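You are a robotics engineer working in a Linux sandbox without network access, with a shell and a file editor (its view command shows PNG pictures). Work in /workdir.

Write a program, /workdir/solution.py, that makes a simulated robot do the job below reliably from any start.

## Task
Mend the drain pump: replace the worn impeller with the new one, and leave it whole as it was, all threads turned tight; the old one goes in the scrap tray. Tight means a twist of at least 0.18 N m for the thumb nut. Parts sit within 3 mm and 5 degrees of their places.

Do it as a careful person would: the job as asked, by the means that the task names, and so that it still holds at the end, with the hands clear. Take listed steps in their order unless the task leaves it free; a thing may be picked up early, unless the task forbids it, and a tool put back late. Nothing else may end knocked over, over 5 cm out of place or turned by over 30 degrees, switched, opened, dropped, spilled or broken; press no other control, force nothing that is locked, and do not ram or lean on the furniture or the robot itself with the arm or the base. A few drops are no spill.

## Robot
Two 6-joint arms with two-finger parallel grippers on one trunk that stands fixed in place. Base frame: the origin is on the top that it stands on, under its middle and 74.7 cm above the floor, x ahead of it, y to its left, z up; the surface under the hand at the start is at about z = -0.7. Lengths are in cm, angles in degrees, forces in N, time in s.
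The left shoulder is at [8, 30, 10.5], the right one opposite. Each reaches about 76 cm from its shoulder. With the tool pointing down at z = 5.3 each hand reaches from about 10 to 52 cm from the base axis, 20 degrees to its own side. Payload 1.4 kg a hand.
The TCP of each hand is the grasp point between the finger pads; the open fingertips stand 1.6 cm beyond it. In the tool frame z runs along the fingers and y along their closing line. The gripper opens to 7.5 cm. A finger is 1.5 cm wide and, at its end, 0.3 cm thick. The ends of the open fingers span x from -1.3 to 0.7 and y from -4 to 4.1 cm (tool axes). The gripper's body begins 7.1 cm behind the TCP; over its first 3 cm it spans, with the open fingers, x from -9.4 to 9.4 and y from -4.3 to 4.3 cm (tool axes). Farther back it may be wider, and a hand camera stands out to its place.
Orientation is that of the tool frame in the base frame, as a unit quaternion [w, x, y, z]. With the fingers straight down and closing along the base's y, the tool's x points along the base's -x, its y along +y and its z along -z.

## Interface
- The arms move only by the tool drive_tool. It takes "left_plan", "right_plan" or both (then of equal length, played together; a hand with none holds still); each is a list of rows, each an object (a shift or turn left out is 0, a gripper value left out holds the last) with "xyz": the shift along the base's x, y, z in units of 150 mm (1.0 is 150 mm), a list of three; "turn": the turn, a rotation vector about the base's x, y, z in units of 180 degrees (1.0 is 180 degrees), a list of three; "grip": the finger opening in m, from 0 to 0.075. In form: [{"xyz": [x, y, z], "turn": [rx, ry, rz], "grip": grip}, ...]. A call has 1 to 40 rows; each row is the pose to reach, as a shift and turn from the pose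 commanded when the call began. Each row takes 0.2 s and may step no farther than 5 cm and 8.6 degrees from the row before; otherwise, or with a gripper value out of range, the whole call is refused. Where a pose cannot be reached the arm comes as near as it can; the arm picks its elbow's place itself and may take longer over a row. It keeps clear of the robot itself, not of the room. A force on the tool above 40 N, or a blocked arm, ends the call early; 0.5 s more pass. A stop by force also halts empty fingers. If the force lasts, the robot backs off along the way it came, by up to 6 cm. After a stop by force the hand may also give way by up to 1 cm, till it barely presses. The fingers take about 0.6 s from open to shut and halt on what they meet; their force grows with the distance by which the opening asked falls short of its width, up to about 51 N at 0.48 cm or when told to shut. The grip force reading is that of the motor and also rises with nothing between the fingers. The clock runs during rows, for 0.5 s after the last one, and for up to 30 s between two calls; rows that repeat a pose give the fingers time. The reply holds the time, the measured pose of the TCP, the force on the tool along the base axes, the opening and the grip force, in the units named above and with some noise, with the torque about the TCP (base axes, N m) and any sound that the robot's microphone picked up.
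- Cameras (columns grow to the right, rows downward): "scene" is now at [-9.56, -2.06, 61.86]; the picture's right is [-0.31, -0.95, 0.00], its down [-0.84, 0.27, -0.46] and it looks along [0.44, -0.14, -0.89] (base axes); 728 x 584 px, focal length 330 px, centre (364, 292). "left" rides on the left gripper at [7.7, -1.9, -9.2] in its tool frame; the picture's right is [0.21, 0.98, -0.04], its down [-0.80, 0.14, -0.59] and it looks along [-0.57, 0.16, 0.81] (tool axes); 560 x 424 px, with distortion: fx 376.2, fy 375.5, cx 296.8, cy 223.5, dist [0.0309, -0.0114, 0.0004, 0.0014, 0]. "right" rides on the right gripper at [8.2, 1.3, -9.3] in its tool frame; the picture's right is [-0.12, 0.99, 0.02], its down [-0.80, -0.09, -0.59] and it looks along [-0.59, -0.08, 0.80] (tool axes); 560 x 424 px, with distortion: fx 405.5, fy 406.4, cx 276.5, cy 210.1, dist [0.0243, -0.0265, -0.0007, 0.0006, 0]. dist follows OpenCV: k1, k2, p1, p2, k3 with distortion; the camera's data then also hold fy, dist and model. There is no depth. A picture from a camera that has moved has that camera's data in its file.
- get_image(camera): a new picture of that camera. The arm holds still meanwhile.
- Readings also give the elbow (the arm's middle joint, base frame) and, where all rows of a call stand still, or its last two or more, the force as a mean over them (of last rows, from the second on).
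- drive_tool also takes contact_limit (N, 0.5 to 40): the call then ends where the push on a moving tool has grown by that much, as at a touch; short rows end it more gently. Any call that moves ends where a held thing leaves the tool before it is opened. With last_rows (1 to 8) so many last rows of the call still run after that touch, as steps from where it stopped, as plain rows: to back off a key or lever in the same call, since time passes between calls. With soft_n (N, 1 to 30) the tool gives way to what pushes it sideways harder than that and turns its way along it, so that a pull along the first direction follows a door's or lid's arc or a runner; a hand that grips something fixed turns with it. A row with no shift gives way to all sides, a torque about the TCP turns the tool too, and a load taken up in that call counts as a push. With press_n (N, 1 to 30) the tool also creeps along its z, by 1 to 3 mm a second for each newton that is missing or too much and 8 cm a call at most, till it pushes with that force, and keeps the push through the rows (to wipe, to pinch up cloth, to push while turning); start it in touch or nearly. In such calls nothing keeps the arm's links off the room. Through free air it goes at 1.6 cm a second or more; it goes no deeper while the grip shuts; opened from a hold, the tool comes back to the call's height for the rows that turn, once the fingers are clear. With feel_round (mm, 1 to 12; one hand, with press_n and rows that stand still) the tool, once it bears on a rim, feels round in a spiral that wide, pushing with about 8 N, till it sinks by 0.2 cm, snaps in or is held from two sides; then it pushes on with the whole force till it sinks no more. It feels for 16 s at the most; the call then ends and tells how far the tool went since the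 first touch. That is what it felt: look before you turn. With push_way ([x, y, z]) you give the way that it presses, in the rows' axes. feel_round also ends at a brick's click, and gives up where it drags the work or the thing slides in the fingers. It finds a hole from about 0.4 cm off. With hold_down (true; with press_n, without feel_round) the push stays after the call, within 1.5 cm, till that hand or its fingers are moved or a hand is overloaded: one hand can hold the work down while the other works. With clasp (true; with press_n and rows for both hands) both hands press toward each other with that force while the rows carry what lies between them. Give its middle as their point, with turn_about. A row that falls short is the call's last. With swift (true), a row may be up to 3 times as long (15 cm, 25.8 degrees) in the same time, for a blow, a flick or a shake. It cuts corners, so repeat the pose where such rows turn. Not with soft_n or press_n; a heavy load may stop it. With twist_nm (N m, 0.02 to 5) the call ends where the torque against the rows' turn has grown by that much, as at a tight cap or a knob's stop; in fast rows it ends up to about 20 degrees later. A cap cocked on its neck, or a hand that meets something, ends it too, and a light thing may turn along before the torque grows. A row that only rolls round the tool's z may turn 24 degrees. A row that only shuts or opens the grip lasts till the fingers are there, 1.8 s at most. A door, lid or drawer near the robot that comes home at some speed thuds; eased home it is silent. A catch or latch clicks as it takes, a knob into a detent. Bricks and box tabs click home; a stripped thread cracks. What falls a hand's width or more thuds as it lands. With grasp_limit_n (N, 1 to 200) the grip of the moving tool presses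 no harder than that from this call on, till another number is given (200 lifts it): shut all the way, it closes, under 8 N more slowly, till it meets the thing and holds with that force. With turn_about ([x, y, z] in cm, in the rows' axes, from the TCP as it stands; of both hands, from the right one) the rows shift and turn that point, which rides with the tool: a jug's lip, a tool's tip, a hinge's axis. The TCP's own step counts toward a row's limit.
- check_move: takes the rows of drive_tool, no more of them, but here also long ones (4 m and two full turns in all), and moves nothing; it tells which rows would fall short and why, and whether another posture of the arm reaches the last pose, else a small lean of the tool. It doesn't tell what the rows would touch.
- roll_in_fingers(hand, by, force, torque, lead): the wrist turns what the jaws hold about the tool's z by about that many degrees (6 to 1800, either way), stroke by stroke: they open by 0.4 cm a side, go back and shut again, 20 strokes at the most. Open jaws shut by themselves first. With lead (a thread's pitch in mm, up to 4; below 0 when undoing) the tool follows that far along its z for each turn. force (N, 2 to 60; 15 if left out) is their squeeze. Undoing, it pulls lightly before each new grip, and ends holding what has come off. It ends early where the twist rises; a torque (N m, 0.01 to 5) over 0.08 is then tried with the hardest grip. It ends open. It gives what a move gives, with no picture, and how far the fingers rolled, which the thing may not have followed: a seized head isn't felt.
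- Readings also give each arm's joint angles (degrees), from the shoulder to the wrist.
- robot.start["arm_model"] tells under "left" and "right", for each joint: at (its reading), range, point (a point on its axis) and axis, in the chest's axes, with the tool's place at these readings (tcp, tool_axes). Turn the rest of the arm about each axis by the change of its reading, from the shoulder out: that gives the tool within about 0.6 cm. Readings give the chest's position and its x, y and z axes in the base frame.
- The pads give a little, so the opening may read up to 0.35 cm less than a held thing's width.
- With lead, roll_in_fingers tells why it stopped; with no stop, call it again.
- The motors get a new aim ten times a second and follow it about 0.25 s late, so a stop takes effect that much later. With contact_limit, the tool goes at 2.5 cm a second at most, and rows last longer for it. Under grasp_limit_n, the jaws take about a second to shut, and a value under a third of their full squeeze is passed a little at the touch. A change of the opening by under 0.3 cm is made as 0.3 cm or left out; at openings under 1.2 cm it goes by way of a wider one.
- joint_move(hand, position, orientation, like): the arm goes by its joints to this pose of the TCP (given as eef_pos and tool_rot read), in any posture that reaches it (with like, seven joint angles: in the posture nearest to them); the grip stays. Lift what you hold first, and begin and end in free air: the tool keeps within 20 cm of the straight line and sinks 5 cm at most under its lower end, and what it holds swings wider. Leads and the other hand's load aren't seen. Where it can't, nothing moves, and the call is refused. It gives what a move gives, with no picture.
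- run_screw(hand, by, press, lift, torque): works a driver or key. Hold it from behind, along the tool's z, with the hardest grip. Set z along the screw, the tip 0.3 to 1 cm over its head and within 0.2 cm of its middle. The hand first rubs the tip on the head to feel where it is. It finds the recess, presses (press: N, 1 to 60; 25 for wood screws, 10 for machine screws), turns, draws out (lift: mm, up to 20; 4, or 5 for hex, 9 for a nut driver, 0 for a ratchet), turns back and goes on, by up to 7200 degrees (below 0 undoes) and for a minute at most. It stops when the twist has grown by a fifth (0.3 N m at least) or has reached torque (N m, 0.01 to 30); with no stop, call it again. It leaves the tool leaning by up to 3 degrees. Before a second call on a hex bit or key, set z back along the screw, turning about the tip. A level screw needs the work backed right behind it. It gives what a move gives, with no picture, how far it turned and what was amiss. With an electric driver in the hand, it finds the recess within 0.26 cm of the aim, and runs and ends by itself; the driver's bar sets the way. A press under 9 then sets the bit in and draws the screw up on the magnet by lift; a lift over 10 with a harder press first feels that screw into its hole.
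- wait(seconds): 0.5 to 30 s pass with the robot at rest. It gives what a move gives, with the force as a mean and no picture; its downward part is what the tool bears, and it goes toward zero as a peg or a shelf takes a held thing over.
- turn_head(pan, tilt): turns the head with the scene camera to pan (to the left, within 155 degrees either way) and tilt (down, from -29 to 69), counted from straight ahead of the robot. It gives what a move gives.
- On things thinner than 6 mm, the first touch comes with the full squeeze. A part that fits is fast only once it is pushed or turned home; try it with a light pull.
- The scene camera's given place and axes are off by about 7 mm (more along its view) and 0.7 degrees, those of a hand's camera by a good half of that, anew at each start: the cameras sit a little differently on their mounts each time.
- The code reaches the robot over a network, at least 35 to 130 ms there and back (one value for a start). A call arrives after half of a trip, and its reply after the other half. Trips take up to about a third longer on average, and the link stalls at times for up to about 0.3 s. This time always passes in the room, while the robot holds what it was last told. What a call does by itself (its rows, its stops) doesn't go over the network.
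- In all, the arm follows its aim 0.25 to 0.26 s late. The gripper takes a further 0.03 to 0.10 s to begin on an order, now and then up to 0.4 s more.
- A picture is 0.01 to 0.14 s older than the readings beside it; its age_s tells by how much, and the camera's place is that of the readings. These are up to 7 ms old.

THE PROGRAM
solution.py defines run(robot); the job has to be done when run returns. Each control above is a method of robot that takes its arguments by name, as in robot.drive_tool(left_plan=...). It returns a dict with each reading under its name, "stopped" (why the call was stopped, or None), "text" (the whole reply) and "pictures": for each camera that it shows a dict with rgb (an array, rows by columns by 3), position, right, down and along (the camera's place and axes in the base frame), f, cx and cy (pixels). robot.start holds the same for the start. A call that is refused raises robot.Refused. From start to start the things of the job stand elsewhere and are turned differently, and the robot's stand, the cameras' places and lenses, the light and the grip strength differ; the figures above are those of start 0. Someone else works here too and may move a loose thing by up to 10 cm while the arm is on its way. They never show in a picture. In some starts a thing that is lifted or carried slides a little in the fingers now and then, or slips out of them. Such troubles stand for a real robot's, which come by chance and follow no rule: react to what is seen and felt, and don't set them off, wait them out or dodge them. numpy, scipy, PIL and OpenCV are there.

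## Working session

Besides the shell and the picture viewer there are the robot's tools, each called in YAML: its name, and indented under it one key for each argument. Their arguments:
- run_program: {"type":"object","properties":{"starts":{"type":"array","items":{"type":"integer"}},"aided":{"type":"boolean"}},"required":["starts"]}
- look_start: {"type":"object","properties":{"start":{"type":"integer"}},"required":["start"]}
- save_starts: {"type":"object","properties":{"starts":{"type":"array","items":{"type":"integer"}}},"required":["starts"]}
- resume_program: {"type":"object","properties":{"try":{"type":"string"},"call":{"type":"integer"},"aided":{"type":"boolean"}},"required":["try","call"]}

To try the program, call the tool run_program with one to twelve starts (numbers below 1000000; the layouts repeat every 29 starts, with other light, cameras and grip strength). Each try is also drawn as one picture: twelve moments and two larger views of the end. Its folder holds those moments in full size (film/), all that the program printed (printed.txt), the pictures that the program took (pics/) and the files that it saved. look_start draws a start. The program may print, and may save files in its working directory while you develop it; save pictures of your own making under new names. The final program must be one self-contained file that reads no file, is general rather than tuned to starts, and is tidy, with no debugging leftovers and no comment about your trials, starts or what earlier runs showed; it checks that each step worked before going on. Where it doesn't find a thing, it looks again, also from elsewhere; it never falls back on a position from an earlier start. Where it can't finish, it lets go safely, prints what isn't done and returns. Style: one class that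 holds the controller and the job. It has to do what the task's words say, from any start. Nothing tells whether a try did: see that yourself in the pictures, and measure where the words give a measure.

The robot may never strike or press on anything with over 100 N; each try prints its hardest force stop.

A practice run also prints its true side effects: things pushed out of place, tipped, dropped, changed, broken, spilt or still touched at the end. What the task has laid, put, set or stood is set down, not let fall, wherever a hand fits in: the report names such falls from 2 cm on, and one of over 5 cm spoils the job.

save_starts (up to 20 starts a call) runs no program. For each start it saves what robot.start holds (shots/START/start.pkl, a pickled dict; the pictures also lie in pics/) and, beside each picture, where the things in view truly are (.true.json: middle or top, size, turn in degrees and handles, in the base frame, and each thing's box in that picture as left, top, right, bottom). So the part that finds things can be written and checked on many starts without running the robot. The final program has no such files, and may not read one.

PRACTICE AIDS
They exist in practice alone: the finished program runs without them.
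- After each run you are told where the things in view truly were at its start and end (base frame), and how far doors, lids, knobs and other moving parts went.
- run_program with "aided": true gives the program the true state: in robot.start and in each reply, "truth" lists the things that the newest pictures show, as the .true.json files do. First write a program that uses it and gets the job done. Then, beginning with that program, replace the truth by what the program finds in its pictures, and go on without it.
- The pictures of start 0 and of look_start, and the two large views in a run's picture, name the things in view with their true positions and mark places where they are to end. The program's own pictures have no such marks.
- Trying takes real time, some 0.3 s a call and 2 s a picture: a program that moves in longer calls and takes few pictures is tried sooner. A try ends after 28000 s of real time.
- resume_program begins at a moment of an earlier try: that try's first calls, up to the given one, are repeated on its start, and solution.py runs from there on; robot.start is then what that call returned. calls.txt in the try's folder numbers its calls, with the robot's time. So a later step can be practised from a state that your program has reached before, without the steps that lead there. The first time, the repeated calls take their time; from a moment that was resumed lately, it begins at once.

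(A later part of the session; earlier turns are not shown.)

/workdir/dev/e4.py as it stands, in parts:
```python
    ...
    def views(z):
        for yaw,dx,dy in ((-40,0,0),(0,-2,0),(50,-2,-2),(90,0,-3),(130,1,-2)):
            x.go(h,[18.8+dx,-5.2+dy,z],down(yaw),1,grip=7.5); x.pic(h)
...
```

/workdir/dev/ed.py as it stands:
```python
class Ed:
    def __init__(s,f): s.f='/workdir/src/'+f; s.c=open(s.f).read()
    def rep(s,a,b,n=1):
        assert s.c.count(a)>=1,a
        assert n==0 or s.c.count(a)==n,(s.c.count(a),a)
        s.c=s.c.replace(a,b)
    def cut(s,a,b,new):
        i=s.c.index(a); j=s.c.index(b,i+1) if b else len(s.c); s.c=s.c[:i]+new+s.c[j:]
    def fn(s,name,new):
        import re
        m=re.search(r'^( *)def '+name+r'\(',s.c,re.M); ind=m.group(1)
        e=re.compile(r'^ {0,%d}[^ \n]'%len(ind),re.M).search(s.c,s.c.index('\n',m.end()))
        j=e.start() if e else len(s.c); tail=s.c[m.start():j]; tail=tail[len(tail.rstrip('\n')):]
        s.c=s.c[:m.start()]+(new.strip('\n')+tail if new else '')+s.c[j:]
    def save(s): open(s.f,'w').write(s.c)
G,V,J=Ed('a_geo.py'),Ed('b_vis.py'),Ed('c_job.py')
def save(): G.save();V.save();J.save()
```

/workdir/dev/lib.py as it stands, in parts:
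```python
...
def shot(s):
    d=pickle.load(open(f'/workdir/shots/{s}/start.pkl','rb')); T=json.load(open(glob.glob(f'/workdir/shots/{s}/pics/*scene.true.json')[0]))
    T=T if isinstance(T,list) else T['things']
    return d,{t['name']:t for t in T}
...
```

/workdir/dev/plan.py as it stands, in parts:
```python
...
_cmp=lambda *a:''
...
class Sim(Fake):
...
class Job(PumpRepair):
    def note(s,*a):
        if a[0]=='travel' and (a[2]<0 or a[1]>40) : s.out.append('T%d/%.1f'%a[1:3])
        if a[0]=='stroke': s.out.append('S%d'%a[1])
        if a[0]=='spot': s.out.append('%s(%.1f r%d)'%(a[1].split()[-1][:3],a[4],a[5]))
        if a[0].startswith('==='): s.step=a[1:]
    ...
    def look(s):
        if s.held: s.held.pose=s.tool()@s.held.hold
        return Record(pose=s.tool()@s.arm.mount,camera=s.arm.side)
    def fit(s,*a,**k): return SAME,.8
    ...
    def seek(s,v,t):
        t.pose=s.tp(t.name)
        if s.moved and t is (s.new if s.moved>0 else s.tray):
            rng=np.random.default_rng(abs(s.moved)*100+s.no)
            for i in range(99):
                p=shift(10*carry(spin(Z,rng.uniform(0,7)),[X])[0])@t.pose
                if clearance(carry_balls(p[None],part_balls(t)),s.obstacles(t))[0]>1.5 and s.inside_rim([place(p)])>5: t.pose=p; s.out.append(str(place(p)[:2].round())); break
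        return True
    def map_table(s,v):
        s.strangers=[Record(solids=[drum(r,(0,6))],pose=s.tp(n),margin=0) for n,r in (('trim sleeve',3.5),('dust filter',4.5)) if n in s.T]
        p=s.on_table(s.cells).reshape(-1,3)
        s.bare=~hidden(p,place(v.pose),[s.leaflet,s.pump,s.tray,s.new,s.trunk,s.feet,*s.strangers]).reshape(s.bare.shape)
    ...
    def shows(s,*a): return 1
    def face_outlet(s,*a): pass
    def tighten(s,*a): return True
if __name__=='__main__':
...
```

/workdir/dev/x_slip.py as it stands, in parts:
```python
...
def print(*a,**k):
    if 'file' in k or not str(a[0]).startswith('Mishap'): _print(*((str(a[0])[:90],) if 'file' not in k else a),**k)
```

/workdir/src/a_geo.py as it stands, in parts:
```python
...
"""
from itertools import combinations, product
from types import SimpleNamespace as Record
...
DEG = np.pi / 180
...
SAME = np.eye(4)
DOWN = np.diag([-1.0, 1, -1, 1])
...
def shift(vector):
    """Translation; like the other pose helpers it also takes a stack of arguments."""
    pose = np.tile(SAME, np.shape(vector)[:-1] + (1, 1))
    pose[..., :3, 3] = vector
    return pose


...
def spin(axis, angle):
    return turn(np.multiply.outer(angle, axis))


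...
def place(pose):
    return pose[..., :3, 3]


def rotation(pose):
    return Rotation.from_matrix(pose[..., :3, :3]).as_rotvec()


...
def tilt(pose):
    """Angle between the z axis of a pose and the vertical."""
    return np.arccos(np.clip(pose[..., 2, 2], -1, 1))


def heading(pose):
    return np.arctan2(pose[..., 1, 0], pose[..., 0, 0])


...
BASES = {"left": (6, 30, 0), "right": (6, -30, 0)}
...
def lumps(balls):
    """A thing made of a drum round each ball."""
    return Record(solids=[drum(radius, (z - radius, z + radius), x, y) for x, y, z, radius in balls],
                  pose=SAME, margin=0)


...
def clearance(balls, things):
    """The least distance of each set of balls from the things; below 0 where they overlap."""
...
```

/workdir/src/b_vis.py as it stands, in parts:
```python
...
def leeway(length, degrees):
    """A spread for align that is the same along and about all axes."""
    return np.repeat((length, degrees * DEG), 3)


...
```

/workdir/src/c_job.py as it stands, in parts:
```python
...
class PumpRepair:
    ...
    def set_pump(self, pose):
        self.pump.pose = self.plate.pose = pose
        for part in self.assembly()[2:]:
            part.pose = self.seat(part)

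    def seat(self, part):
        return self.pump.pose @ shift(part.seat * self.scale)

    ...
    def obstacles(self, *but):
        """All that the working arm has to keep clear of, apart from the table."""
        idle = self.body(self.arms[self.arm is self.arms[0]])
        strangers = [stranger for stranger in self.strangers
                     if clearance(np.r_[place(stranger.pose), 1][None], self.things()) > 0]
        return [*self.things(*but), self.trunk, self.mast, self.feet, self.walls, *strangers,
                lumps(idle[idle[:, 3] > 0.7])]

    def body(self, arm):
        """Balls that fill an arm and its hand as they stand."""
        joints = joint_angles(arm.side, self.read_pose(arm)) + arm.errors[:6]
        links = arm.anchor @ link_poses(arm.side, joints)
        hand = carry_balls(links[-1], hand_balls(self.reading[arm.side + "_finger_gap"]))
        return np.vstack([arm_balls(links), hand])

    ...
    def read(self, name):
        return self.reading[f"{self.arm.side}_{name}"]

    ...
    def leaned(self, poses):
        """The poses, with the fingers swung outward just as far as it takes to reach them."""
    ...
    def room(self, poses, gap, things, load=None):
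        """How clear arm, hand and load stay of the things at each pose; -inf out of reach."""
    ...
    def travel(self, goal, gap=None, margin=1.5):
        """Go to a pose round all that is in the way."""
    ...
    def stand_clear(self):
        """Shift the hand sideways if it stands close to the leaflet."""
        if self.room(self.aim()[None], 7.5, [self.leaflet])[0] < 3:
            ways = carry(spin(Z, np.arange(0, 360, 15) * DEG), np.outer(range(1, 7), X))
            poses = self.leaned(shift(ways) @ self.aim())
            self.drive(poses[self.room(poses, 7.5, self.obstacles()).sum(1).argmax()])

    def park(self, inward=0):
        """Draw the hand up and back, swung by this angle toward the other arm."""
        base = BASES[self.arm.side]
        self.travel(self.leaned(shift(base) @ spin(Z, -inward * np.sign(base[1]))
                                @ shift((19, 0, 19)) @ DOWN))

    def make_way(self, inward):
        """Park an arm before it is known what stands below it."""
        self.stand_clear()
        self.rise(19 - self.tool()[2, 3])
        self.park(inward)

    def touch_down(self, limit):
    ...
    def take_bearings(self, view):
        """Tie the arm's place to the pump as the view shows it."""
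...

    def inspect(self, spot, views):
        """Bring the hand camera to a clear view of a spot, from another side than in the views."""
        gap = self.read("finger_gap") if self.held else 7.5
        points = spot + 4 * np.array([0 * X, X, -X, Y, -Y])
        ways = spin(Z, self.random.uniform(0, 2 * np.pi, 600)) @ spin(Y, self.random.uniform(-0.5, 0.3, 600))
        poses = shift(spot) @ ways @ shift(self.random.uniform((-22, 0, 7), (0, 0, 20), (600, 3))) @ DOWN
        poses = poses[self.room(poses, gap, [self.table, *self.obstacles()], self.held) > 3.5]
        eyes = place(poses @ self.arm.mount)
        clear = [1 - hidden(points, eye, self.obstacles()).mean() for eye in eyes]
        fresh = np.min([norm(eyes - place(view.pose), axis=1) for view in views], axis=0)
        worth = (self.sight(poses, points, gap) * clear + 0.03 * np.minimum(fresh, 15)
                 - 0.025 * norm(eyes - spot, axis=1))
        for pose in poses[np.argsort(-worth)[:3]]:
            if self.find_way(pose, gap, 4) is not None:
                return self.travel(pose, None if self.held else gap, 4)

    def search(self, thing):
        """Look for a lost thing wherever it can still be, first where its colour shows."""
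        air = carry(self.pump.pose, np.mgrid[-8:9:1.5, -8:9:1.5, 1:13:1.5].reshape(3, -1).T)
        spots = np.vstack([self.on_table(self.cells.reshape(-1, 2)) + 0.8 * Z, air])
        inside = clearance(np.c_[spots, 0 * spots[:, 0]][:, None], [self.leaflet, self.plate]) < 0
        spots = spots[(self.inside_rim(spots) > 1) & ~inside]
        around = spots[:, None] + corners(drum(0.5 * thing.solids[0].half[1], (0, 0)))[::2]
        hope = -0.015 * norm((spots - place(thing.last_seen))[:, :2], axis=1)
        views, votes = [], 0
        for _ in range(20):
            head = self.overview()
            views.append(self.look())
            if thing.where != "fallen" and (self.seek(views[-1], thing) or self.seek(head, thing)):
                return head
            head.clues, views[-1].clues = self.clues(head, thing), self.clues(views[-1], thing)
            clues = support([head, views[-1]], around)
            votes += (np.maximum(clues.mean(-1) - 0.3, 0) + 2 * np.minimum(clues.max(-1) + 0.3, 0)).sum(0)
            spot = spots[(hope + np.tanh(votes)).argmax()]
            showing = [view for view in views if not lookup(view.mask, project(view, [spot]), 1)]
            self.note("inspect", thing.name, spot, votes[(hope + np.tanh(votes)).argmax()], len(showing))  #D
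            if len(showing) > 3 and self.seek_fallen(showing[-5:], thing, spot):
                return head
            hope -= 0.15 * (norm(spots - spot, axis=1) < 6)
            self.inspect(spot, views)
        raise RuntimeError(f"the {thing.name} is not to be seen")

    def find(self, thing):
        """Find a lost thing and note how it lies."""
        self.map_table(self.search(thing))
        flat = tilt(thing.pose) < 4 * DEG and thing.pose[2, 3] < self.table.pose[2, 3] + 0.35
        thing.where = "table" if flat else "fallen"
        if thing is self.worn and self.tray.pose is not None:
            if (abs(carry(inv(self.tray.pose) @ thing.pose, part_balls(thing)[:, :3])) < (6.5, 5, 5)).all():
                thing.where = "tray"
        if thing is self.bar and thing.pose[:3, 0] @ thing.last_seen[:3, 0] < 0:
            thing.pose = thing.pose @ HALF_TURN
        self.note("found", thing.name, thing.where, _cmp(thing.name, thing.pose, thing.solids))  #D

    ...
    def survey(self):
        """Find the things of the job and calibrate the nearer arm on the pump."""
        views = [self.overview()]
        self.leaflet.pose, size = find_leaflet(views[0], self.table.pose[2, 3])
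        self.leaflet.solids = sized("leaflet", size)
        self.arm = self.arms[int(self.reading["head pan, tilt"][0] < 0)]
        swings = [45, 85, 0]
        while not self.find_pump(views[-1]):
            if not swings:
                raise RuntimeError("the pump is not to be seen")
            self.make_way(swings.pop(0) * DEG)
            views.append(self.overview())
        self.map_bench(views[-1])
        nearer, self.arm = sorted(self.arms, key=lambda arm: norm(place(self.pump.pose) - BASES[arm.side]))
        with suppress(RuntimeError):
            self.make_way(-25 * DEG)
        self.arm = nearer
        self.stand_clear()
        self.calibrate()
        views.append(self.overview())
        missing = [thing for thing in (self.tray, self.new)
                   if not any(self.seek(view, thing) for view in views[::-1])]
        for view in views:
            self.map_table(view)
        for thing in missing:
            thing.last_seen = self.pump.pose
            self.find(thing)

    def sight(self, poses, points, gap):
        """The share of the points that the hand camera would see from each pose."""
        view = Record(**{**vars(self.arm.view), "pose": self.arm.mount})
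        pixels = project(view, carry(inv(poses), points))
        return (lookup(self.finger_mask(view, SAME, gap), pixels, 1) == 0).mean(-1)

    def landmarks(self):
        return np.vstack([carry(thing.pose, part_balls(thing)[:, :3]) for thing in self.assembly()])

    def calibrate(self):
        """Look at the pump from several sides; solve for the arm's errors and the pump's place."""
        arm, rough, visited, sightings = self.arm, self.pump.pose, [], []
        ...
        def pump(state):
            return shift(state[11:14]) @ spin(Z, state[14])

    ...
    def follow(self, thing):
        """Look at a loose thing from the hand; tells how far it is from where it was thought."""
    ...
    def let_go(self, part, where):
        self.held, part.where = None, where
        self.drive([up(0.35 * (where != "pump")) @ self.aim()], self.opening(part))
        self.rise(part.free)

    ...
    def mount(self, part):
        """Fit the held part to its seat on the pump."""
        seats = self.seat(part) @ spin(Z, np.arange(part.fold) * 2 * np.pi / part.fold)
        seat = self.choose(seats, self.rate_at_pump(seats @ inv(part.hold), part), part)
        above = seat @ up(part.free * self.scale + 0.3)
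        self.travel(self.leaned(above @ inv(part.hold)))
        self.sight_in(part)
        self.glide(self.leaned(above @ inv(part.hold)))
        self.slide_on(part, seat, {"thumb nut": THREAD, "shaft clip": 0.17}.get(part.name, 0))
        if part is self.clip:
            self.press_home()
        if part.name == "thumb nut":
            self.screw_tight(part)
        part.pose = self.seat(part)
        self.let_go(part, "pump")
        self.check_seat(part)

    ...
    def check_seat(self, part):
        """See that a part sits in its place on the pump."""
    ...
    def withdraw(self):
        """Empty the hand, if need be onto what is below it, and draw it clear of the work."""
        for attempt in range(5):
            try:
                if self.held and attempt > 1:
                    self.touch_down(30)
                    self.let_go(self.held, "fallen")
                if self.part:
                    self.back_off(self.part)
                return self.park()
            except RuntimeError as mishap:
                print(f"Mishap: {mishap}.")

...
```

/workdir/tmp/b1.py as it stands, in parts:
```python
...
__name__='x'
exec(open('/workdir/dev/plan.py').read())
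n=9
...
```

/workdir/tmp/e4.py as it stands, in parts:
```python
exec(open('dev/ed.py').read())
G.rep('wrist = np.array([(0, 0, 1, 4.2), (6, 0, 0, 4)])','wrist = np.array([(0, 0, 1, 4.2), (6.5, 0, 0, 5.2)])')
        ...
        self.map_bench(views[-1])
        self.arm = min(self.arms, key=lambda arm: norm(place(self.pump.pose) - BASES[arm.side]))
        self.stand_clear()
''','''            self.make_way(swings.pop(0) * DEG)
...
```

```bash
cd /workdir && cat > tmp/e5.py <<'E'
exec(open('dev/ed.py').read())
G.rep('from itertools import','from contextlib import suppress\nfrom itertools import')
G.rep('''for x, y, z, radius in balls],
                  pose=SAME, margin=0)''','''for x, y, z, radius in balls],
                  pose=SAME, margin=1.5)''')
J.fn('check_seat','')
J.rep('''        part.pose = self.seat(part)
        self.let_go(part, "pump")
        self.check_seat(part)
''','''        part.pose = part.last_seen = self.seat(part)
        self.let_go(part, "pump")
        if not self.seated(self.look(), part):
            raise RuntimeError(f"the {part.name} doesn't sit in its place")
''')
J.rep('''    def inspect(self, spot, views):''','''    def seated(self, view, part):
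        """Whether the view shows a part in its place on the pump; if not, it counts as fallen."""
        seat, fits = self.seat(part), []
        part.pose, part.where = seat, "pump"
        self.take_bearings(view)
        for yaw in range(0, 90, 5) if part.fold == 4 else [0]:
            part.pose = seat @ spin(Z, yaw * DEG)
            motion, match = self.fit([view], [part], seat, leeway(0.1, 1.5), 3)
            fits.append((motion @ part.pose, match))
        part.pose, match = max(fits, key=lambda fit: fit[1])
        if part is self.housing:
            self.face_outlet(view)
        error = inv(seat) @ part.pose
        self.note("seated", part.name, match, place(error), rotation(error) / DEG, _cmp(part.name, seat, part.solids))  #D
        askew = max(tilt(error), abs(heading(error)) * (part.fold == 1))
        there = self.shows(view, part, match) and norm(place(error)) < 0.3 and askew < 5 * DEG
        part.pose, part.where = (seat, "pump") if there else (None, "fallen")
        return there

    def inspect(self, spot, views):''')
J.rep('''            if thing.where != "fallen" and (self.seek(views[-1], thing) or self.seek(head, thing)):
                return head
''','''            if (self.seated(views[-1], thing) if dropped
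                    else self.seek(views[-1], thing) or self.seek(head, thing)):
                return head
''')
J.rep('''        views, votes = [], 0
''','''        views, votes, dropped = [], 0, thing.where == "fallen" and thing is not self.tray
''')
J.rep('''            hope -= 0.15 * (norm(spots - spot, axis=1) < 6)
            self.inspect(spot, views)
''','''            hope -= 0.15 * (norm(spots - spot, axis=1) < 6)
            self.inspect(place(self.seat(thing)) if dropped and len(views) % 6 == 1 else spot, views)
''')
J.rep('''        self.map_table(self.search(thing))
        flat''','''        self.map_table(self.search(thing))
        if thing.where == "pump":
            return
        flat''')
save()
E
python tmp/e5.py; export OMP_NUM_THREADS=1; (python dev/plan.py 0 $(seq 0 14) > tmp/p0.txt & python dev/plan.py 0 $(seq 15 28) > tmp/p1.txt; wait); cat tmp/p0.txt tmp/p1.txt | grep -v "^The pump is mended" | cut -c1-200 | sed 's/nut([^)]*)//g; s/bar([^)]*)//; s/cli([^)]*)//; s/hou([^)]*)//; s/S2[0-9]* //g' | grep -e leaf -e trun -e idle -e wall -e T -e ishap -e Stop; cat tmp/p0.txt tmp/p1.txt | wc -l; tail -8 dev/plan.py
```

```text
Mishap: the clamp bar doesn't lie as it was set down.
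Mishap: the clamp bar doesn't lie as it was set down.
Mishap: the clamp bar doesn't lie as it was set down.
Mishap: the clamp bar doesn't lie as it was set down.
Mishap: the clamp bar doesn't lie as it was set down.
Mishap: the clamp bar doesn't lie as it was set down.
Mishap: the clamp bar doesn't lie as it was set down.
Mishap: the clamp bar doesn't lie as it was set down.
Mishap: the clamp bar doesn't lie as it was set down.
Mishap: the clamp bar doesn't lie as it was set down.
Mishap: the clamp bar doesn't lie as it was set down.
Mishap: the clamp bar doesn't lie as it was set down.
Stopped because the clamp bar could not be put in its place. Not done: clamp bar taken off, housing taken off, shaft clip taken off, worn impeller scrapped, new impeller fitted, shaft clip fitted, hou
Mishap: the clamp bar doesn't lie as it was set down.
Mishap: the clamp bar doesn't lie as it was set down.
Mishap: the clamp bar doesn't lie as it was set down.
Mishap: the clamp bar doesn't lie as it was set down.
Mishap: the clamp bar doesn't lie as it was set down.
Mishap: the clamp bar doesn't lie as it was set down.
Mishap: the clamp bar doesn't lie as it was set down.
Mishap: the clamp bar doesn't lie as it was set down.
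Mishap: the clamp bar doesn't lie as it was set down.
Mishap: the clamp bar doesn't lie as it was set down.
Mishap: the clamp bar doesn't lie as it was set down.
Mishap: the clamp bar doesn't lie as it was set down.
Stopped because the clamp bar could not be put in its place. Not done: clamp bar taken off, housing taken off, shaft clip taken off, worn impeller scrapped, new impeller fitted, shaft clip fitted, hou
1 r 456s cpu29 wall-1.9 |    bar(2.5 r21) bar(3.3 r22) bar(2.6 r39) bar(3.3 r22) bar(3.3 r22) bar(3.5 r21) bar(2.5 r21) bar(3.3 r22) bar(2.5 r21) bar(2.5 
Mishap: the clamp bar doesn't lie as it was set down.
Mishap: the clamp bar doesn't lie as it was set down.
Mishap: the clamp bar doesn't lie as it was set down.
Mishap: the clamp bar doesn't lie as it was set down.
Mishap: the clamp bar doesn't lie as it was set down.
Mishap: the clamp bar doesn't lie as it was set down.
Mishap: the clamp bar doesn't lie as it was set down.
Mishap: the clamp bar doesn't lie as it was set down.
Mishap: the clamp bar doesn't lie as it was set down.
Mishap: the clamp bar doesn't lie as it was set down.
Mishap: the clamp bar doesn't lie as it was set down.
Mishap: the clamp bar doesn't lie as it was set down.
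Stopped because the clamp bar could not be put in its place. Not done: clamp bar taken off, housing taken off, shaft clip taken off, worn impeller scrapped, new impeller fitted, shaft clip fitted, hou
2 r 484s cpu34 leaf1.2 |    bar(2.7 r22) bar(2.7 r22) bar(2.7 r22) bar(2.7 r22) bar(2.6 r21) bar(3.3 r22) bar(2.7 r22) bar(2.7 r22) bar(2.6 r21) bar(3.3 r
Mishap: the clamp bar doesn't lie as it was set down.
Mishap: the clamp bar doesn't lie as it was set down.
Mishap: the clamp bar doesn't lie as it was set down.
Mishap: the clamp bar doesn't lie as it was set down.
Mishap: the clamp bar doesn't lie as it was set down.
Mishap: the clamp bar doesn't lie as it was set down.
Mishap: the clamp bar doesn't lie as it was set down.
Mishap: the clamp bar doesn't lie as it was set down.
Mishap: the clamp bar doesn't lie as it was set down.
Mishap: the clamp bar doesn't lie as it was set down.
Mishap: the clamp bar doesn't lie as it was set down.
Mishap: the clamp bar doesn't lie as it was set down.
Stopped because the clamp bar could not be put in its place. Not done: clamp bar taken off, housing taken off, shaft clip taken off, worn impeller scrapped, new impeller fitted, shaft clip fitted, hou
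3 l 450s cpu32 wall-3.8 | T199/-0.8    bar(2.9 r21) bar(4.5 r23) bar(2.6 r20) bar(2.4 r21) bar(4.5 r23) bar(2.5 r33) bar(4.7 r22) bar(3.6 r22) bar(2.9 r21
Mishap: the clamp bar doesn't lie as it was set down.
Mishap: the clamp bar doesn't lie as it was set down.
Mishap: the clamp bar doesn't lie as it was set down.
Mishap: the clamp bar doesn't lie as it was set down.
Mishap: the clamp bar doesn't lie as it was set down.
Mishap: the clamp bar doesn't lie as it was set down.
Mishap: the clamp bar doesn't lie as it was set down.
Mishap: the clamp bar doesn't lie as it was set down.
Mishap: the clamp bar doesn't lie as it was set down.
Mishap: the clamp bar doesn't lie as it was set down.
Mishap: the clamp bar doesn't lie as it was set down.
Mishap: the clamp bar doesn't lie as it was set down.
Stopped because the clamp bar could not be put in its place. Not done: clamp bar taken off, housing taken off, shaft clip taken off, worn impeller scrapped, new impeller fitted, shaft clip fitted, hou
4 r 473s cpu31 leaf1.2 wall-2.7 |    bar(3.4 r21) bar(3.1 r22) bar(2.6 r21) bar(2.5 r21) bar(3.4 r24) bar(3.4 r21) bar(3.4 r21) bar(2.5 r21) bar(2.5 r21) 
Mishap: the clamp bar doesn't lie as it was set down.
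Mishap: the clamp bar doesn't lie as it was set down.
Mishap: the clamp bar doesn't lie as it was set down.
Mishap: the clamp bar doesn't lie as it was set down.
Mishap: the clamp bar doesn't lie as it was set down.
Mishap: the clamp bar doesn't lie as it was set down.
Mishap: the clamp bar doesn't lie as it was set down.
Mishap: the clamp bar doesn't lie as it was set down.
Mishap: the clamp bar doesn't lie as it was set down.
Mishap: the clamp bar doesn't lie as it was set down.
Mishap: the clamp bar doesn't lie as it was set down.
Mishap: the clamp bar doesn't lie as it was set down.
Stopped because the clamp bar could not be put in its place. Not done: clamp bar taken off, housing taken off, shaft clip taken off, worn impeller scrapped, new impeller fitted, shaft clip fitted, hou
5 r 399s cpu30 wall-8.7 | T199/-7.5    bar(3.2 r33) bar(3.0 r33) bar(3.0 r33) bar(4.0 r34) bar(3.3 r20) bar(3.2 r33) bar(4.2 r34) bar(3.2 r33) bar(2.7 r34
Mishap: the clamp bar doesn't lie as it was set down.
Mishap: the clamp bar doesn't lie as it was set down.
Mishap: the clamp bar doesn't lie as it was set down.
Mishap: the clamp bar doesn't lie as it was set down.
Mishap: the clamp bar doesn't lie as it was set down.
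Mishap: the clamp bar doesn't lie as it was set down.
Mishap: the clamp bar doesn't lie as it was set down.
Mishap: the clamp bar doesn't lie as it was set down.
Mishap: the clamp bar doesn't lie as it was set down.
Mishap: the clamp bar doesn't lie as it was set down.
Mishap: the clamp bar doesn't lie as it was set down.
Mishap: the clamp bar doesn't lie as it was set down.
Stopped because the clamp bar could not be put in its place. Not done: clamp bar taken off, housing taken off, shaft clip taken off, worn impeller scrapped, new impeller fitted, shaft clip fitted, hou
Mishap: the clamp bar doesn't lie as it was set down.
Mishap: the clamp bar doesn't lie as it was set down.
Mishap: the clamp bar doesn't lie as it was set down.
Mishap: the clamp bar doesn't lie as it was set down.
Mishap: the clamp bar doesn't lie as it was set down.
Mishap: the clamp bar doesn't lie as it was set down.
Mishap: the clamp bar doesn't lie as it was set down.
Mishap: the clamp bar doesn't lie as it was set down.
Mishap: the clamp bar doesn't lie as it was set down.
Mishap: the clamp bar doesn't lie as it was set down.
Mishap: the clamp bar doesn't lie as it was set down.
Mishap: the clamp bar doesn't lie as it was set down.
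Stopped because the clamp bar could not be put in its place. Not done: clamp bar taken off, housing taken off, shaft clip taken off, worn impeller scrapped, new impeller fitted, shaft clip fitted, hou
Mishap: the clamp bar doesn't lie as it was set down.
Mishap: the clamp bar doesn't lie as it was set down.
Mishap: the clamp bar doesn't lie as it was set down.
Mishap: the clamp bar doesn't lie as it was set down.
Mishap: the clamp bar doesn't lie as it was set down.
Mishap: the clamp bar doesn't lie as it was set down.
Mishap: the clamp bar doesn't lie as it was set down.
Mishap: the clamp bar doesn't lie as it was set down.
Mishap: the clamp bar doesn't lie as it was set down.
Mishap: the clamp bar doesn't lie as it was set down.
Mishap: the clamp bar doesn't lie as it was set down.
Mishap: the clamp bar doesn't lie as it was set down.
Stopped because the clamp bar could not be put in its place. Not done: clamp bar taken off, housing taken off, shaft clip taken off, worn impeller scrapped, new impeller fitted, shaft clip fitted, hou
8 r 482s cpu31 leaf1.3 |    bar(2.5 r21) bar(2.5 r21) bar(2.6 r23) bar(2.5 r21) bar(2.5 r21) bar(2.5 r21) bar(2.5 r21) bar(2.5 r21) bar(2.5 r21) bar(2.6 r
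Mishap: the clamp bar doesn't lie as it was set down.
Mishap: the clamp bar doesn't lie as it was set down.
Mishap: the clamp bar doesn't lie as it was set down.
Mishap: the clamp bar doesn't lie as it was set down.
Mishap: the clamp bar doesn't lie as it was set down.
Mishap: the clamp bar doesn't lie as it was set down.
Mishap: the clamp bar doesn't lie as it was set down.
Mishap: the clamp bar doesn't lie as it was set down.
Mishap: the clamp bar doesn't lie as it was set down.
Mishap: the clamp bar doesn't lie as it was set down.
Mishap: the clamp bar doesn't lie as it was set down.
Mishap: the clamp bar doesn't lie as it was set down.
Stopped because the clamp bar could not be put in its place. Not done: clamp bar taken off, housing taken off, shaft clip taken off, worn impeller scrapped, new impeller fitted, shaft clip fitted, hou
9 r 479s cpu39 leaf-0.5 wall-3.8 | T199/-0.8 T67/0.0    bar(3.7 r24) bar(2.8 r27) bar(2.4 r22) bar(3.3 r24) bar(2.7 r24) bar(2.7 r24) bar(3.3 r25) bar(3.7
Mishap: the clamp bar doesn't lie as it was set down.
Mishap: the clamp bar doesn't lie as it was set down.
Mishap: the clamp bar doesn't lie as it was set down.
Mishap: the clamp bar doesn't lie as it was set down.
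Mishap: the clamp bar doesn't lie as it was set down.
Mishap: the clamp bar doesn't lie as it was set down.
Mishap: the clamp bar doesn't lie as it was set down.
Mishap: the clamp bar doesn't lie as it was set down.
Mishap: the clamp bar doesn't lie as it was set down.
Mishap: the clamp bar doesn't lie as it was set down.
Mishap: the clamp bar doesn't lie as it was set down.
Mishap: the clamp bar doesn't lie as it was set down.
Stopped because the clamp bar could not be put in its place. Not done: clamp bar taken off, housing taken off, shaft clip taken off, worn impeller scrapped, new impeller fitted, shaft clip fitted, hou
10 r 429s cpu35 wall-11.0 | T199/-17.8    bar(2.7 r23) bar(3.9 r20) bar(2.8 r21) bar(3.9 r20) bar(4.1 r21) bar(2.6 r27) bar(2.6 r27) bar(2.8 r21) bar(4.1 
Mishap: the clamp bar doesn't lie as it was set down.
Mishap: the clamp bar doesn't lie as it was set down.
Mishap: the clamp bar doesn't lie as it was set down.
Mishap: the clamp bar doesn't lie as it was set down.
Mishap: the clamp bar doesn't lie as it was set down.
Mishap: the clamp bar doesn't lie as it was set down.
Mishap: the clamp bar doesn't lie as it was set down.
Mishap: the clamp bar doesn't lie as it was set down.
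Mishap: the clamp bar doesn't lie as it was set down.
Mishap: the clamp bar doesn't lie as it was set down.
Mishap: the clamp bar doesn't lie as it was set down.
Mishap: the clamp bar doesn't lie as it was set down.
Stopped because the clamp bar could not be put in its place. Not done: clamp bar taken off, housing taken off, shaft clip taken off, worn impeller scrapped, new impeller fitted, shaft clip fitted, hou
Mishap: the clamp bar doesn't lie as it was set down.
Mishap: the clamp bar doesn't lie as it was set down.
Mishap: the clamp bar doesn't lie as it was set down.
Mishap: the clamp bar doesn't lie as it was set down.
Mishap: the clamp bar doesn't lie as it was set down.
Mishap: the clamp bar doesn't lie as it was set down.
Mishap: the clamp bar doesn't lie as it was set down.
Mishap: the clamp bar doesn't lie as it was set down.
Mishap: the clamp bar doesn't lie as it was set down.
Mishap: the clamp bar doesn't lie as it was set down.
Mishap: the clamp bar doesn't lie as it was set down.
Mishap: the clamp bar doesn't lie as it was set down.
Stopped because the clamp bar could not be put in its place. Not done: clamp bar taken off, housing taken off, shaft clip taken off, worn impeller scrapped, new impeller fitted, shaft clip fitted, hou
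Mishap: the clamp bar doesn't lie as it was set down.
Mishap: the clamp bar doesn't lie as it was set down.
Mishap: the clamp bar doesn't lie as it was set down.
Mishap: the clamp bar doesn't lie as it was set down.
Mishap: the clamp bar doesn't lie as it was set down.
Mishap: the clamp bar doesn't lie as it was set down.
Mishap: the clamp bar doesn't lie as it was set down.
Mishap: the clamp bar doesn't lie as it was set down.
Mishap: the clamp bar doesn't lie as it was set down.
Mishap: the clamp bar doesn't lie as it was set down.
Mishap: the clamp bar doesn't lie as it was set down.
Mishap: the clamp bar doesn't lie as it was set down.
Stopped because the clamp bar could not be put in its place. Not done: clamp bar taken off, housing taken off, shaft clip taken off, worn impeller scrapped, new impeller fitted, shaft clip fitted, hou
13 r 410s cpu29 leaf1.4 |    bar(2.5 r33) bar(2.5 r30) bar(2.7 r31) bar(2.6 r31) bar(2.7 r31) bar(2.7 r31) bar(2.7 r31) bar(2.7 r31) bar(3.0 r31) bar(2.5 
Mishap: the clamp bar doesn't lie as it was set down.
Mishap: the clamp bar doesn't lie as it was set down.
Mishap: the clamp bar doesn't lie as it was set down.
Mishap: the clamp bar doesn't lie as it was set down.
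Mishap: the clamp bar doesn't lie as it was set down.
Mishap: the clamp bar doesn't lie as it was set down.
Mishap: the clamp bar doesn't lie as it was set down.
Mishap: the clamp bar doesn't lie as it was set down.
Mishap: the clamp bar doesn't lie as it was set down.
Mishap: the clamp bar doesn't lie as it was set down.
Mishap: the clamp bar doesn't lie as it was set down.
Mishap: the clamp bar doesn't lie as it was set down.
Stopped because the clamp bar could not be put in its place. Not done: clamp bar taken off, housing taken off, shaft clip taken off, worn impeller scrapped, new impeller fitted, shaft clip fitted, hou
14 l 460s cpu29 leaf1.2 |    bar(3.4 r21) bar(2.9 r21) bar(3.4 r21) bar(3.6 r23) bar(3.4 r21) bar(3.4 r21) bar(2.5 r22) bar(3.4 r21) bar(2.9 r21) bar(3.4 
Mishap: the clamp bar doesn't lie as it was set down.
Mishap: the clamp bar doesn't lie as it was set down.
Mishap: the clamp bar doesn't lie as it was set down.
Mishap: the clamp bar doesn't lie as it was set down.
Mishap: the clamp bar doesn't lie as it was set down.
Mishap: the clamp bar doesn't lie as it was set down.
Mishap: the clamp bar doesn't lie as it was set down.
Mishap: the clamp bar doesn't lie as it was set down.
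Mishap: the clamp bar doesn't lie as it was set down.
Mishap: the clamp bar doesn't lie as it was set down.
Mishap: the clamp bar doesn't lie as it was set down.
Mishap: the clamp bar doesn't lie as it was set down.
Stopped because the clamp bar could not be put in its place. Not done: clamp bar taken off, housing taken off, shaft clip taken off, worn impeller scrapped, new impeller fitted, shaft clip fitted, hou
Mishap: the clamp bar doesn't lie as it was set down.
Mishap: the clamp bar doesn't lie as it was set down.
Mishap: the clamp bar doesn't lie as it was set down.
Mishap: the clamp bar doesn't lie as it was set down.
Mishap: the clamp bar doesn't lie as it was set down.
Mishap: the clamp bar doesn't lie as it was set down.
Mishap: the clamp bar doesn't lie as it was set down.
Mishap: the clamp bar doesn't lie as it was set down.
Mishap: the clamp bar doesn't lie as it was set down.
Mishap: the clamp bar doesn't lie as it was set down.
Mishap: the clamp bar doesn't lie as it was set down.
Mishap: the clamp bar doesn't lie as it was set down.
Stopped because the clamp bar could not be put in its place. Not done: clamp bar taken off, housing taken off, shaft clip taken off, worn impeller scrapped, new impeller fitted, shaft clip fitted, hou
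16 r 393s cpu34 leaf1.0 wall1.5 | T199/-5.3    bar(2.8 r29) bar(2.5 r28) bar(2.6 r32) bar(2.5 r28) bar(2.5 r28) bar(2.6 r32) bar(2.5 r28) bar(2.5 r28) bar
Mishap: the clamp bar doesn't lie as it was set down.
Mishap: the clamp bar doesn't lie as it was set down.
Mishap: the clamp bar doesn't lie as it was set down.
Mishap: the clamp bar doesn't lie as it was set down.
Mishap: the clamp bar doesn't lie as it was set down.
Mishap: the clamp bar doesn't lie as it was set down.
Mishap: the clamp bar doesn't lie as it was set down.
Mishap: the clamp bar doesn't lie as it was set down.
Mishap: the clamp bar doesn't lie as it was set down.
Mishap: the clamp bar doesn't lie as it was set down.
Mishap: the clamp bar doesn't lie as it was set down.
Mishap: the clamp bar doesn't lie as it was set down.
Stopped because the clamp bar could not be put in its place. Not done: clamp bar taken off, housing taken off, shaft clip taken off, worn impeller scrapped, new impeller fitted, shaft clip fitted, hou
17 r 479s cpu35 wall-4.2 | T199/-1.2    bar(2.7 r22) bar(2.7 r25) bar(2.7 r22) bar(2.7 r25) bar(2.7 r25) bar(2.7 r22) bar(2.7 r22) bar(2.7 r22) bar(2.7 r2
Mishap: the clamp bar doesn't lie as it was set down.
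Mishap: the clamp bar doesn't lie as it was set down.
Mishap: the clamp bar doesn't lie as it was set down.
Mishap: the clamp bar doesn't lie as it was set down.
Mishap: the clamp bar doesn't lie as it was set down.
Mishap: the clamp bar doesn't lie as it was set down.
Mishap: the clamp bar doesn't lie as it was set down.
Mishap: the clamp bar doesn't lie as it was set down.
Mishap: the clamp bar doesn't lie as it was set down.
Mishap: the clamp bar doesn't lie as it was set down.
Mishap: the clamp bar doesn't lie as it was set down.
Mishap: the clamp bar doesn't lie as it was set down.
Stopped because the clamp bar could not be put in its place. Not done: clamp bar taken off, housing taken off, shaft clip taken off, worn impeller scrapped, new impeller fitted, shaft clip fitted, hou
Mishap: the clamp bar doesn't lie as it was set down.
Mishap: the clamp bar doesn't lie as it was set down.
Mishap: the clamp bar doesn't lie as it was set down.
Mishap: the clamp bar doesn't lie as it was set down.
Mishap: the clamp bar doesn't lie as it was set down.
Mishap: the clamp bar doesn't lie as it was set down.
Mishap: the clamp bar doesn't lie as it was set down.
Mishap: the clamp bar doesn't lie as it was set down.
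Mishap: the clamp bar doesn't lie as it was set down.
Mishap: the clamp bar doesn't lie as it was set down.
Mishap: the clamp bar doesn't lie as it was set down.
Mishap: the clamp bar doesn't lie as it was set down.
Stopped because the clamp bar could not be put in its place. Not done: clamp bar taken off, housing taken off, shaft clip taken off, worn impeller scrapped, new impeller fitted, shaft clip fitted, hou
19 r 472s cpu31 leaf1.0 |    bar(2.5 r27) bar(2.5 r27) bar(2.6 r25) bar(2.6 r25) bar(2.5 r27) bar(3.7 r28) bar(3.7 r28) bar(2.5 r27) bar(2.6 r25) bar(3.7 
Mishap: the clamp bar doesn't lie as it was set down.
Mishap: the clamp bar doesn't lie as it was set down.
Mishap: the clamp bar doesn't lie as it was set down.
Mishap: the clamp bar doesn't lie as it was set down.
Mishap: the clamp bar doesn't lie as it was set down.
Mishap: the clamp bar doesn't lie as it was set down.
Mishap: the clamp bar doesn't lie as it was set down.
Mishap: the clamp bar doesn't lie as it was set down.
Mishap: the clamp bar doesn't lie as it was set down.
Mishap: the clamp bar doesn't lie as it was set down.
Mishap: the clamp bar doesn't lie as it was set down.
Mishap: the clamp bar doesn't lie as it was set down.
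Stopped because the clamp bar could not be put in its place. Not done: clamp bar taken off, housing taken off, shaft clip taken off, worn impeller scrapped, new impeller fitted, shaft clip fitted, hou
Mishap: the clamp bar doesn't lie as it was set down.
Mishap: the clamp bar doesn't lie as it was set down.
Mishap: the clamp bar doesn't lie as it was set down.
Mishap: the clamp bar doesn't lie as it was set down.
Mishap: the clamp bar doesn't lie as it was set down.
Mishap: the clamp bar doesn't lie as it was set down.
Mishap: the clamp bar doesn't lie as it was set down.
Mishap: the clamp bar doesn't lie as it was set down.
Mishap: the clamp bar doesn't lie as it was set down.
Mishap: the clamp bar doesn't lie as it was set down.
Mishap: the clamp bar doesn't lie as it was set down.
Mishap: the clamp bar doesn't lie as it was set down.
Stopped because the clamp bar could not be put in its place. Not done: clamp bar taken off, housing taken off, shaft clip taken off, worn impeller scrapped, new impeller fitted, shaft clip fitted, hou
21 r 458s cpu30 wall1.5 |    bar(2.8 r29) bar(2.8 r29) bar(2.8 r29) bar(2.8 r29) bar(2.8 r29) bar(2.8 r29) bar(2.8 r29) bar(2.8 r29) bar(2.8 r29) bar(2.8 
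Mishap: the clamp bar doesn't lie as it was set down.
Mishap: the clamp bar doesn't lie as it was set down.
Mishap: the clamp bar doesn't lie as it was set down.
Mishap: the clamp bar doesn't lie as it was set down.
Mishap: the clamp bar doesn't lie as it was set down.
Mishap: the clamp bar doesn't lie as it was set down.
Mishap: the clamp bar doesn't lie as it was set down.
Mishap: the clamp bar doesn't lie as it was set down.
Mishap: the clamp bar doesn't lie as it was set down.
Mishap: the clamp bar doesn't lie as it was set down.
Mishap: the clamp bar doesn't lie as it was set down.
Mishap: the clamp bar doesn't lie as it was set down.
Stopped because the clamp bar could not be put in its place. Not done: clamp bar taken off, housing taken off, shaft clip taken off, worn impeller scrapped, new impeller fitted, shaft clip fitted, hou
Mishap: the clamp bar doesn't lie as it was set down.
Mishap: the clamp bar doesn't lie as it was set down.
Mishap: the clamp bar doesn't lie as it was set down.
Mishap: the clamp bar doesn't lie as it was set down.
Mishap: the clamp bar doesn't lie as it was set down.
Mishap: the clamp bar doesn't lie as it was set down.
Mishap: the clamp bar doesn't lie as it was set down.
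Mishap: the clamp bar doesn't lie as it was set down.
Mishap: the clamp bar doesn't lie as it was set down.
Mishap: the clamp bar doesn't lie as it was set down.
Mishap: the clamp bar doesn't lie as it was set down.
Mishap: the clamp bar doesn't lie as it was set down.
Stopped because the clamp bar could not be put in its place. Not done: clamp bar taken off, housing taken off, shaft clip taken off, worn impeller scrapped, new impeller fitted, shaft clip fitted, hou
Mishap: the clamp bar doesn't lie as it was set down.
Mishap: the clamp bar doesn't lie as it was set down.
Mishap: the clamp bar doesn't lie as it was set down.
Mishap: the clamp bar doesn't lie as it was set down.
Mishap: the clamp bar doesn't lie as it was set down.
Mishap: the clamp bar doesn't lie as it was set down.
Mishap: the clamp bar doesn't lie as it was set down.
Mishap: the clamp bar doesn't lie as it was set down.
Mishap: the clamp bar doesn't lie as it was set down.
Mishap: the clamp bar doesn't lie as it was set down.
Mishap: the clamp bar doesn't lie as it was set down.
Mishap: the clamp bar doesn't lie as it was set down.
Stopped because the clamp bar could not be put in its place. Not done: clamp bar taken off, housing taken off, shaft clip taken off, worn impeller scrapped, new impeller fitted, shaft clip fitted, hou
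Mishap: the clamp bar doesn't lie as it was set down.
Mishap: the clamp bar doesn't lie as it was set down.
Mishap: the clamp bar doesn't lie as it was set down.
Mishap: the clamp bar doesn't lie as it was set down.
Mishap: the clamp bar doesn't lie as it was set down.
Mishap: the clamp bar doesn't lie as it was set down.
Mishap: the clamp bar doesn't lie as it was set down.
Mishap: the clamp bar doesn't lie as it was set down.
Mishap: the clamp bar doesn't lie as it was set down.
Mishap: the clamp bar doesn't lie as it was set down.
Mishap: the clamp bar doesn't lie as it was set down.
Mishap: the clamp bar doesn't lie as it was set down.
Stopped because the clamp bar could not be put in its place. Not done: clamp bar taken off, housing taken off, shaft clip taken off, worn impeller scrapped, new impeller fitted, shaft clip fitted, hou
Mishap: the clamp bar doesn't lie as it was set down.
Mishap: the clamp bar doesn't lie as it was set down.
Mishap: the clamp bar doesn't lie as it was set down.
Mishap: the clamp bar doesn't lie as it was set down.
Mishap: the clamp bar doesn't lie as it was set down.
Mishap: the clamp bar doesn't lie as it was set down.
Mishap: the clamp bar doesn't lie as it was set down.
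Mishap: the clamp bar doesn't lie as it was set down.
Mishap: the clamp bar doesn't lie as it was set down.
Mishap: the clamp bar doesn't lie as it was set down.
Mishap: the clamp bar doesn't lie as it was set down.
Mishap: the clamp bar doesn't lie as it was set down.
Stopped because the clamp bar could not be put in its place. Not done: clamp bar taken off, housing taken off, shaft clip taken off, worn impeller scrapped, new impeller fitted, shaft clip fitted, hou
26 l 452s cpu30 leaf1.4 |    bar(3.9 r20) bar(4.6 r21) bar(3.9 r20) bar(2.6 r24) bar(2.7 r21) bar(2.7 r21) bar(2.7 r21) bar(3.9 r20) bar(2.7 r21) bar(4.6 
Mishap: the clamp bar doesn't lie as it was set down.
Mishap: the clamp bar doesn't lie as it was set down.
Mishap: the clamp bar doesn't lie as it was set down.
Mishap: the clamp bar doesn't lie as it was set down.
Mishap: the clamp bar doesn't lie as it was set down.
Mishap: the clamp bar doesn't lie as it was set down.
Mishap: the clamp bar doesn't lie as it was set down.
Mishap: the clamp bar doesn't lie as it was set down.
Mishap: the clamp bar doesn't lie as it was set down.
Mishap: the clamp bar doesn't lie as it was set down.
Mishap: the clamp bar doesn't lie as it was set down.
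Mishap: the clamp bar doesn't lie as it was set down.
Stopped because the clamp bar could not be put in its place. Not done: clamp bar taken off, housing taken off, shaft clip taken off, worn impeller scrapped, new impeller fitted, shaft clip fitted, hou
Mishap: the clamp bar doesn't lie as it was set down.
Mishap: the clamp bar doesn't lie as it was set down.
Mishap: the clamp bar doesn't lie as it was set down.
Mishap: the clamp bar doesn't lie as it was set down.
Mishap: the clamp bar doesn't lie as it was set down.
Mishap: the clamp bar doesn't lie as it was set down.
Mishap: the clamp bar doesn't lie as it was set down.
Mishap: the clamp bar doesn't lie as it was set down.
Mishap: the clamp bar doesn't lie as it was set down.
Mishap: the clamp bar doesn't lie as it was set down.
Mishap: the clamp bar doesn't lie as it was set down.
Mishap: the clamp bar doesn't lie as it was set down.
Stopped because the clamp bar could not be put in its place. Not done: clamp bar taken off, housing taken off, shaft clip taken off, worn impeller scrapped, new impeller fitted, shaft clip fitted, hou
28 r 463s cpu30 wall-4.7 |    bar(2.5 r20) bar(2.5 r20) bar(3.1 r21) bar(2.8 r22) bar(2.5 r20) bar(3.3 r20) bar(2.5 r20) bar(2.8 r22) bar(2.8 r22) bar(2.5
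406
    def tighten(s,*a): return True
if __name__=='__main__':
    moved=int(sys.argv[1])
    for n in map(int,sys.argv[2:]) if sys.argv[2:] else range(29):
        d,T=shot(n); r=Sim(d); j=r.job=Job(r); j.T,j.out,j.step,j.moved,j.no=T,[],'',moved,n; t0=time.time()
        try: j.run()
        except RuntimeError as e: j.out.append(f'FAIL {j.step} {e} @{[f.name for f in traceback.extract_tb(e.__traceback__)][2:]}')
        print(n,j.arm.side[0],'%ds'%(r.rows*.2),'cpu%d'%(time.time()-t0),' '.join(f'{k}{v}' for k,v in r.least.items() if v<2),'|',*j.out,flush=True)
```

```bash
cd /workdir && cat > tmp/e6.py <<'E'
exec(open('dev/ed.py').read())
J.rep('''        with suppress(RuntimeError):
            self.make_way(-25 * DEG)
        self.arm = nearer
''','''        outward = np.array([-30, -20]) * DEG
        for swing in outward[self.room(self.parked(outward), 7.5, self.obstacles()) > 3][:1]:
            with suppress(RuntimeError):
                self.make_way(swing)
        self.arm = nearer
''')
J.fn('park','''
    def parked(self, inward=0):
        """The hand's pose when drawn up and back, and swung by this angle toward the other arm."""
        base = BASES[self.arm.side]
        return self.leaned(shift(base) @ spin(Z, -inward * np.sign(base[1])) @ shift((19, 0, 19)) @ DOWN)
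''')
J.rep('        self.park(inward)\n','        self.travel(self.parked(inward))\n')
J.rep('return self.park()','return self.travel(self.parked())')
save()
E
python tmp/e6.py; python - <<'E'
s=open('/workdir/dev/plan.py').read()
s=s.replace("    def face_outlet(s,*a): pass","    def face_outlet(s,*a): pass\n    def follow(s,t): return 0")
open('/workdir/dev/plan.py','w').write(s)
E
cat > dev/planall.sh <<'E'
#!/bin/bash
# offline planner on all layouts, short digest
cd /workdir; export OMP_NUM_THREADS=1; (python dev/plan.py ${1:-0} $(seq 0 14) > tmp/p0.txt 2>&1 & python dev/plan.py ${1:-0} $(seq 15 28) > tmp/p1.txt 2>&1; wait)
echo "mended: $(cat tmp/p0.txt tmp/p1.txt | grep -c '^The pump is mended')"
cat tmp/p0.txt tmp/p1.txt | grep -v "^The pump is mended" | sed 's/[a-z]*([^)]*)//g; s/S2[0-9]* //g; s/ cpu[0-9]*//; s/  */ /g' | grep -e leaf -e trun -e idle -e wall -e T -e ishap -e Stop -e rror | uniq | cut -c1-100 | head -30
E
bash dev/planall.sh
```

```text
mended: 29
2 r 591s leaf1.2 trun1.6 | T64/0.0
4 r 558s leaf1.2 wall-2.7 | 
8 r 578s leaf1.3 trun0.7 | 
9 r 589s leaf-0.5 | 
13 r 540s leaf1.4 | 
14 l 568s leaf1.2 | 
16 r 538s leaf1.0 | 
19 r 566s leaf1.0 | 
26 l 543s leaf1.4 | 
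28 r 554s wall-4.7 | 
```

```bash
cd /workdir && cat > tmp/t.py <<'E'
__name__='x'
exec(open('dev/plan.py').read())
class J2(Job):
    def make_way(s,a):
        b=s.body(s.arm)[6:]; st=[round(float(clearance(b,[t])+t.margin),1) for t in (s.leaflet,s.walls)]
        Job.make_way(s,a); s.msg=f"{a/DEG:.0f} start {st} least {[s.robot.least[k] for k in ('leaf','wall')]}"
    def calibrate(s): raise Stop
o=[]
for n in range(29):
    d,T=shot(n); r=Sim(d); j=r.job=J2(r); j.T,j.out,j.step,j.moved,j.no,j.msg=T,[],'',0,n,'stays'
    try: j.survey()
    except Stop: pass
    o.append(f'{n}{j.arm.side[0]} {j.msg}')
print('; '.join(o))
E
python tmp/t.py
```

```text
0r -30 start [5.6, 20.2] least [5.6, 9.0]; 1r stays; 2r -30 start [6.8, 10.0] least [6.8, 9.0]; 3l stays; 4r -20 start [1.2, -2.7] least [1.2, -2.7]; 5r stays; 6r -30 start [8.1, 14.3] least [5.8, 9.0]; 7l -30 start [17.1, 5.6] least [9.0, 5.6]; 8r -30 start [10.8, 14.4] least [9.0, 6.7]; 9r stays; 10r stays; 11l -30 start [9.3, 8.8] least [9.0, 8.8]; 12r -30 start [4.9, 10.3] least [3.2, 9.0]; 13r -30 start [4.3, 8.5] least [1.4, 4.3]; 14l -30 start [26.3, 10.8] least [9.0, 3.7]; 15l -30 start [27.7, 6.4] least [9.0, 5.6]; 16r stays; 17r stays; 18l -30 start [18.5, 12.7] least [9.0, 9.0]; 19r -30 start [4.0, 12.5] least [1.0, 4.1]; 20l -20 start [25.7, 12.2] least [9.0, 6.8]; 21r -20 start [16.5, 12.0] least [9.0, 3.5]; 22r -20 start [17.0, 13.6] least [9.0, 6.2]; 23r -20 start [23.5, 14.7] least [9.0, 7.1]; 24l -30 start [10.1, 3.2] least [8.4, 3.2]; 25r -20 start [2.8, 14.4] least [2.8, 6.8]; 26l -30 start [19.4, 10.3] least [9.0, 9.0]; 27l -30 start [24.5, 7.9] least [9.0, 7.9]; 28r -30 start [2.5, -4.7] least [2.3, -4.7]
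```

```bash
cd /workdir && cat > tmp/e7.py <<'E'
exec(open('dev/ed.py').read())
J.cut('        nearer, self.arm = sorted(','        self.stand_clear()\n        self.calibrate()','''        self.arm = min(self.arms, key=lambda arm: norm(place(self.pump.pose) - BASES[arm.side]))
''')
J.rep('''            self.find(thing)

    def sight(''','''            self.find(thing)
        self.free_tray()

    def free_tray(self):
        """Swing the idle arm outward if it stands by the tray and the walls leave room."""
        self.arm, swings = self.idle_arm(), np.array([-30, -20]) * DEG
        if abs(self.tray.pose[1, 3] - BASES[self.arm.side][1]) < 30:
            for swing in swings[self.room(self.parked(swings), 7.5, self.obstacles()) > 3][:1]:
                with suppress(RuntimeError):
                    self.make_way(swing)
        self.arm = self.idle_arm()

    def sight(''')
J.rep('''        idle = self.body(self.arms[self.arm is self.arms[0]])
''','''        idle = self.body(self.idle_arm())
''')
J.rep('''    def body(self, arm):''','''    def idle_arm(self):
        return self.arms[self.arm is self.arms[0]]

    def body(self, arm):''')
save()
E
python tmp/e7.py; bash dev/planall.sh 0; bash dev/planall.sh -1;  bash dev/planall.sh 1
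```

```text
mended: 29
2 r 584s leaf1.2 trun1.6 | 
8 r 573s leaf1.3 trun0.7 | 
9 r 589s leaf-0.5 | 
14 l 568s leaf1.2 | 
16 r 538s leaf1.0 | 
26 l 543s leaf1.4 | 
mended: 29
1 r 554s leaf1.5 | [ 38. -35.] 
2 r 581s leaf1.2 trun1.6 | [ 16. -44.] 
7 l 533s idle0.5 | [ 17. -25.] 
8 r 571s leaf1.3 trun0.7 | [ 35. -44.] 
9 r 575s leaf-0.5 | [ 10. -48.] 
14 l 565s leaf1.2 | [ 27. -21.] 
16 r 541s leaf1.0 | [ 33. -39.] 
26 l 543s leaf1.4 | [ 32. -16.] 
Still running in the background as job /tmp/bash_jobs.1000/8e2a1abf742c (pid 10572).
```

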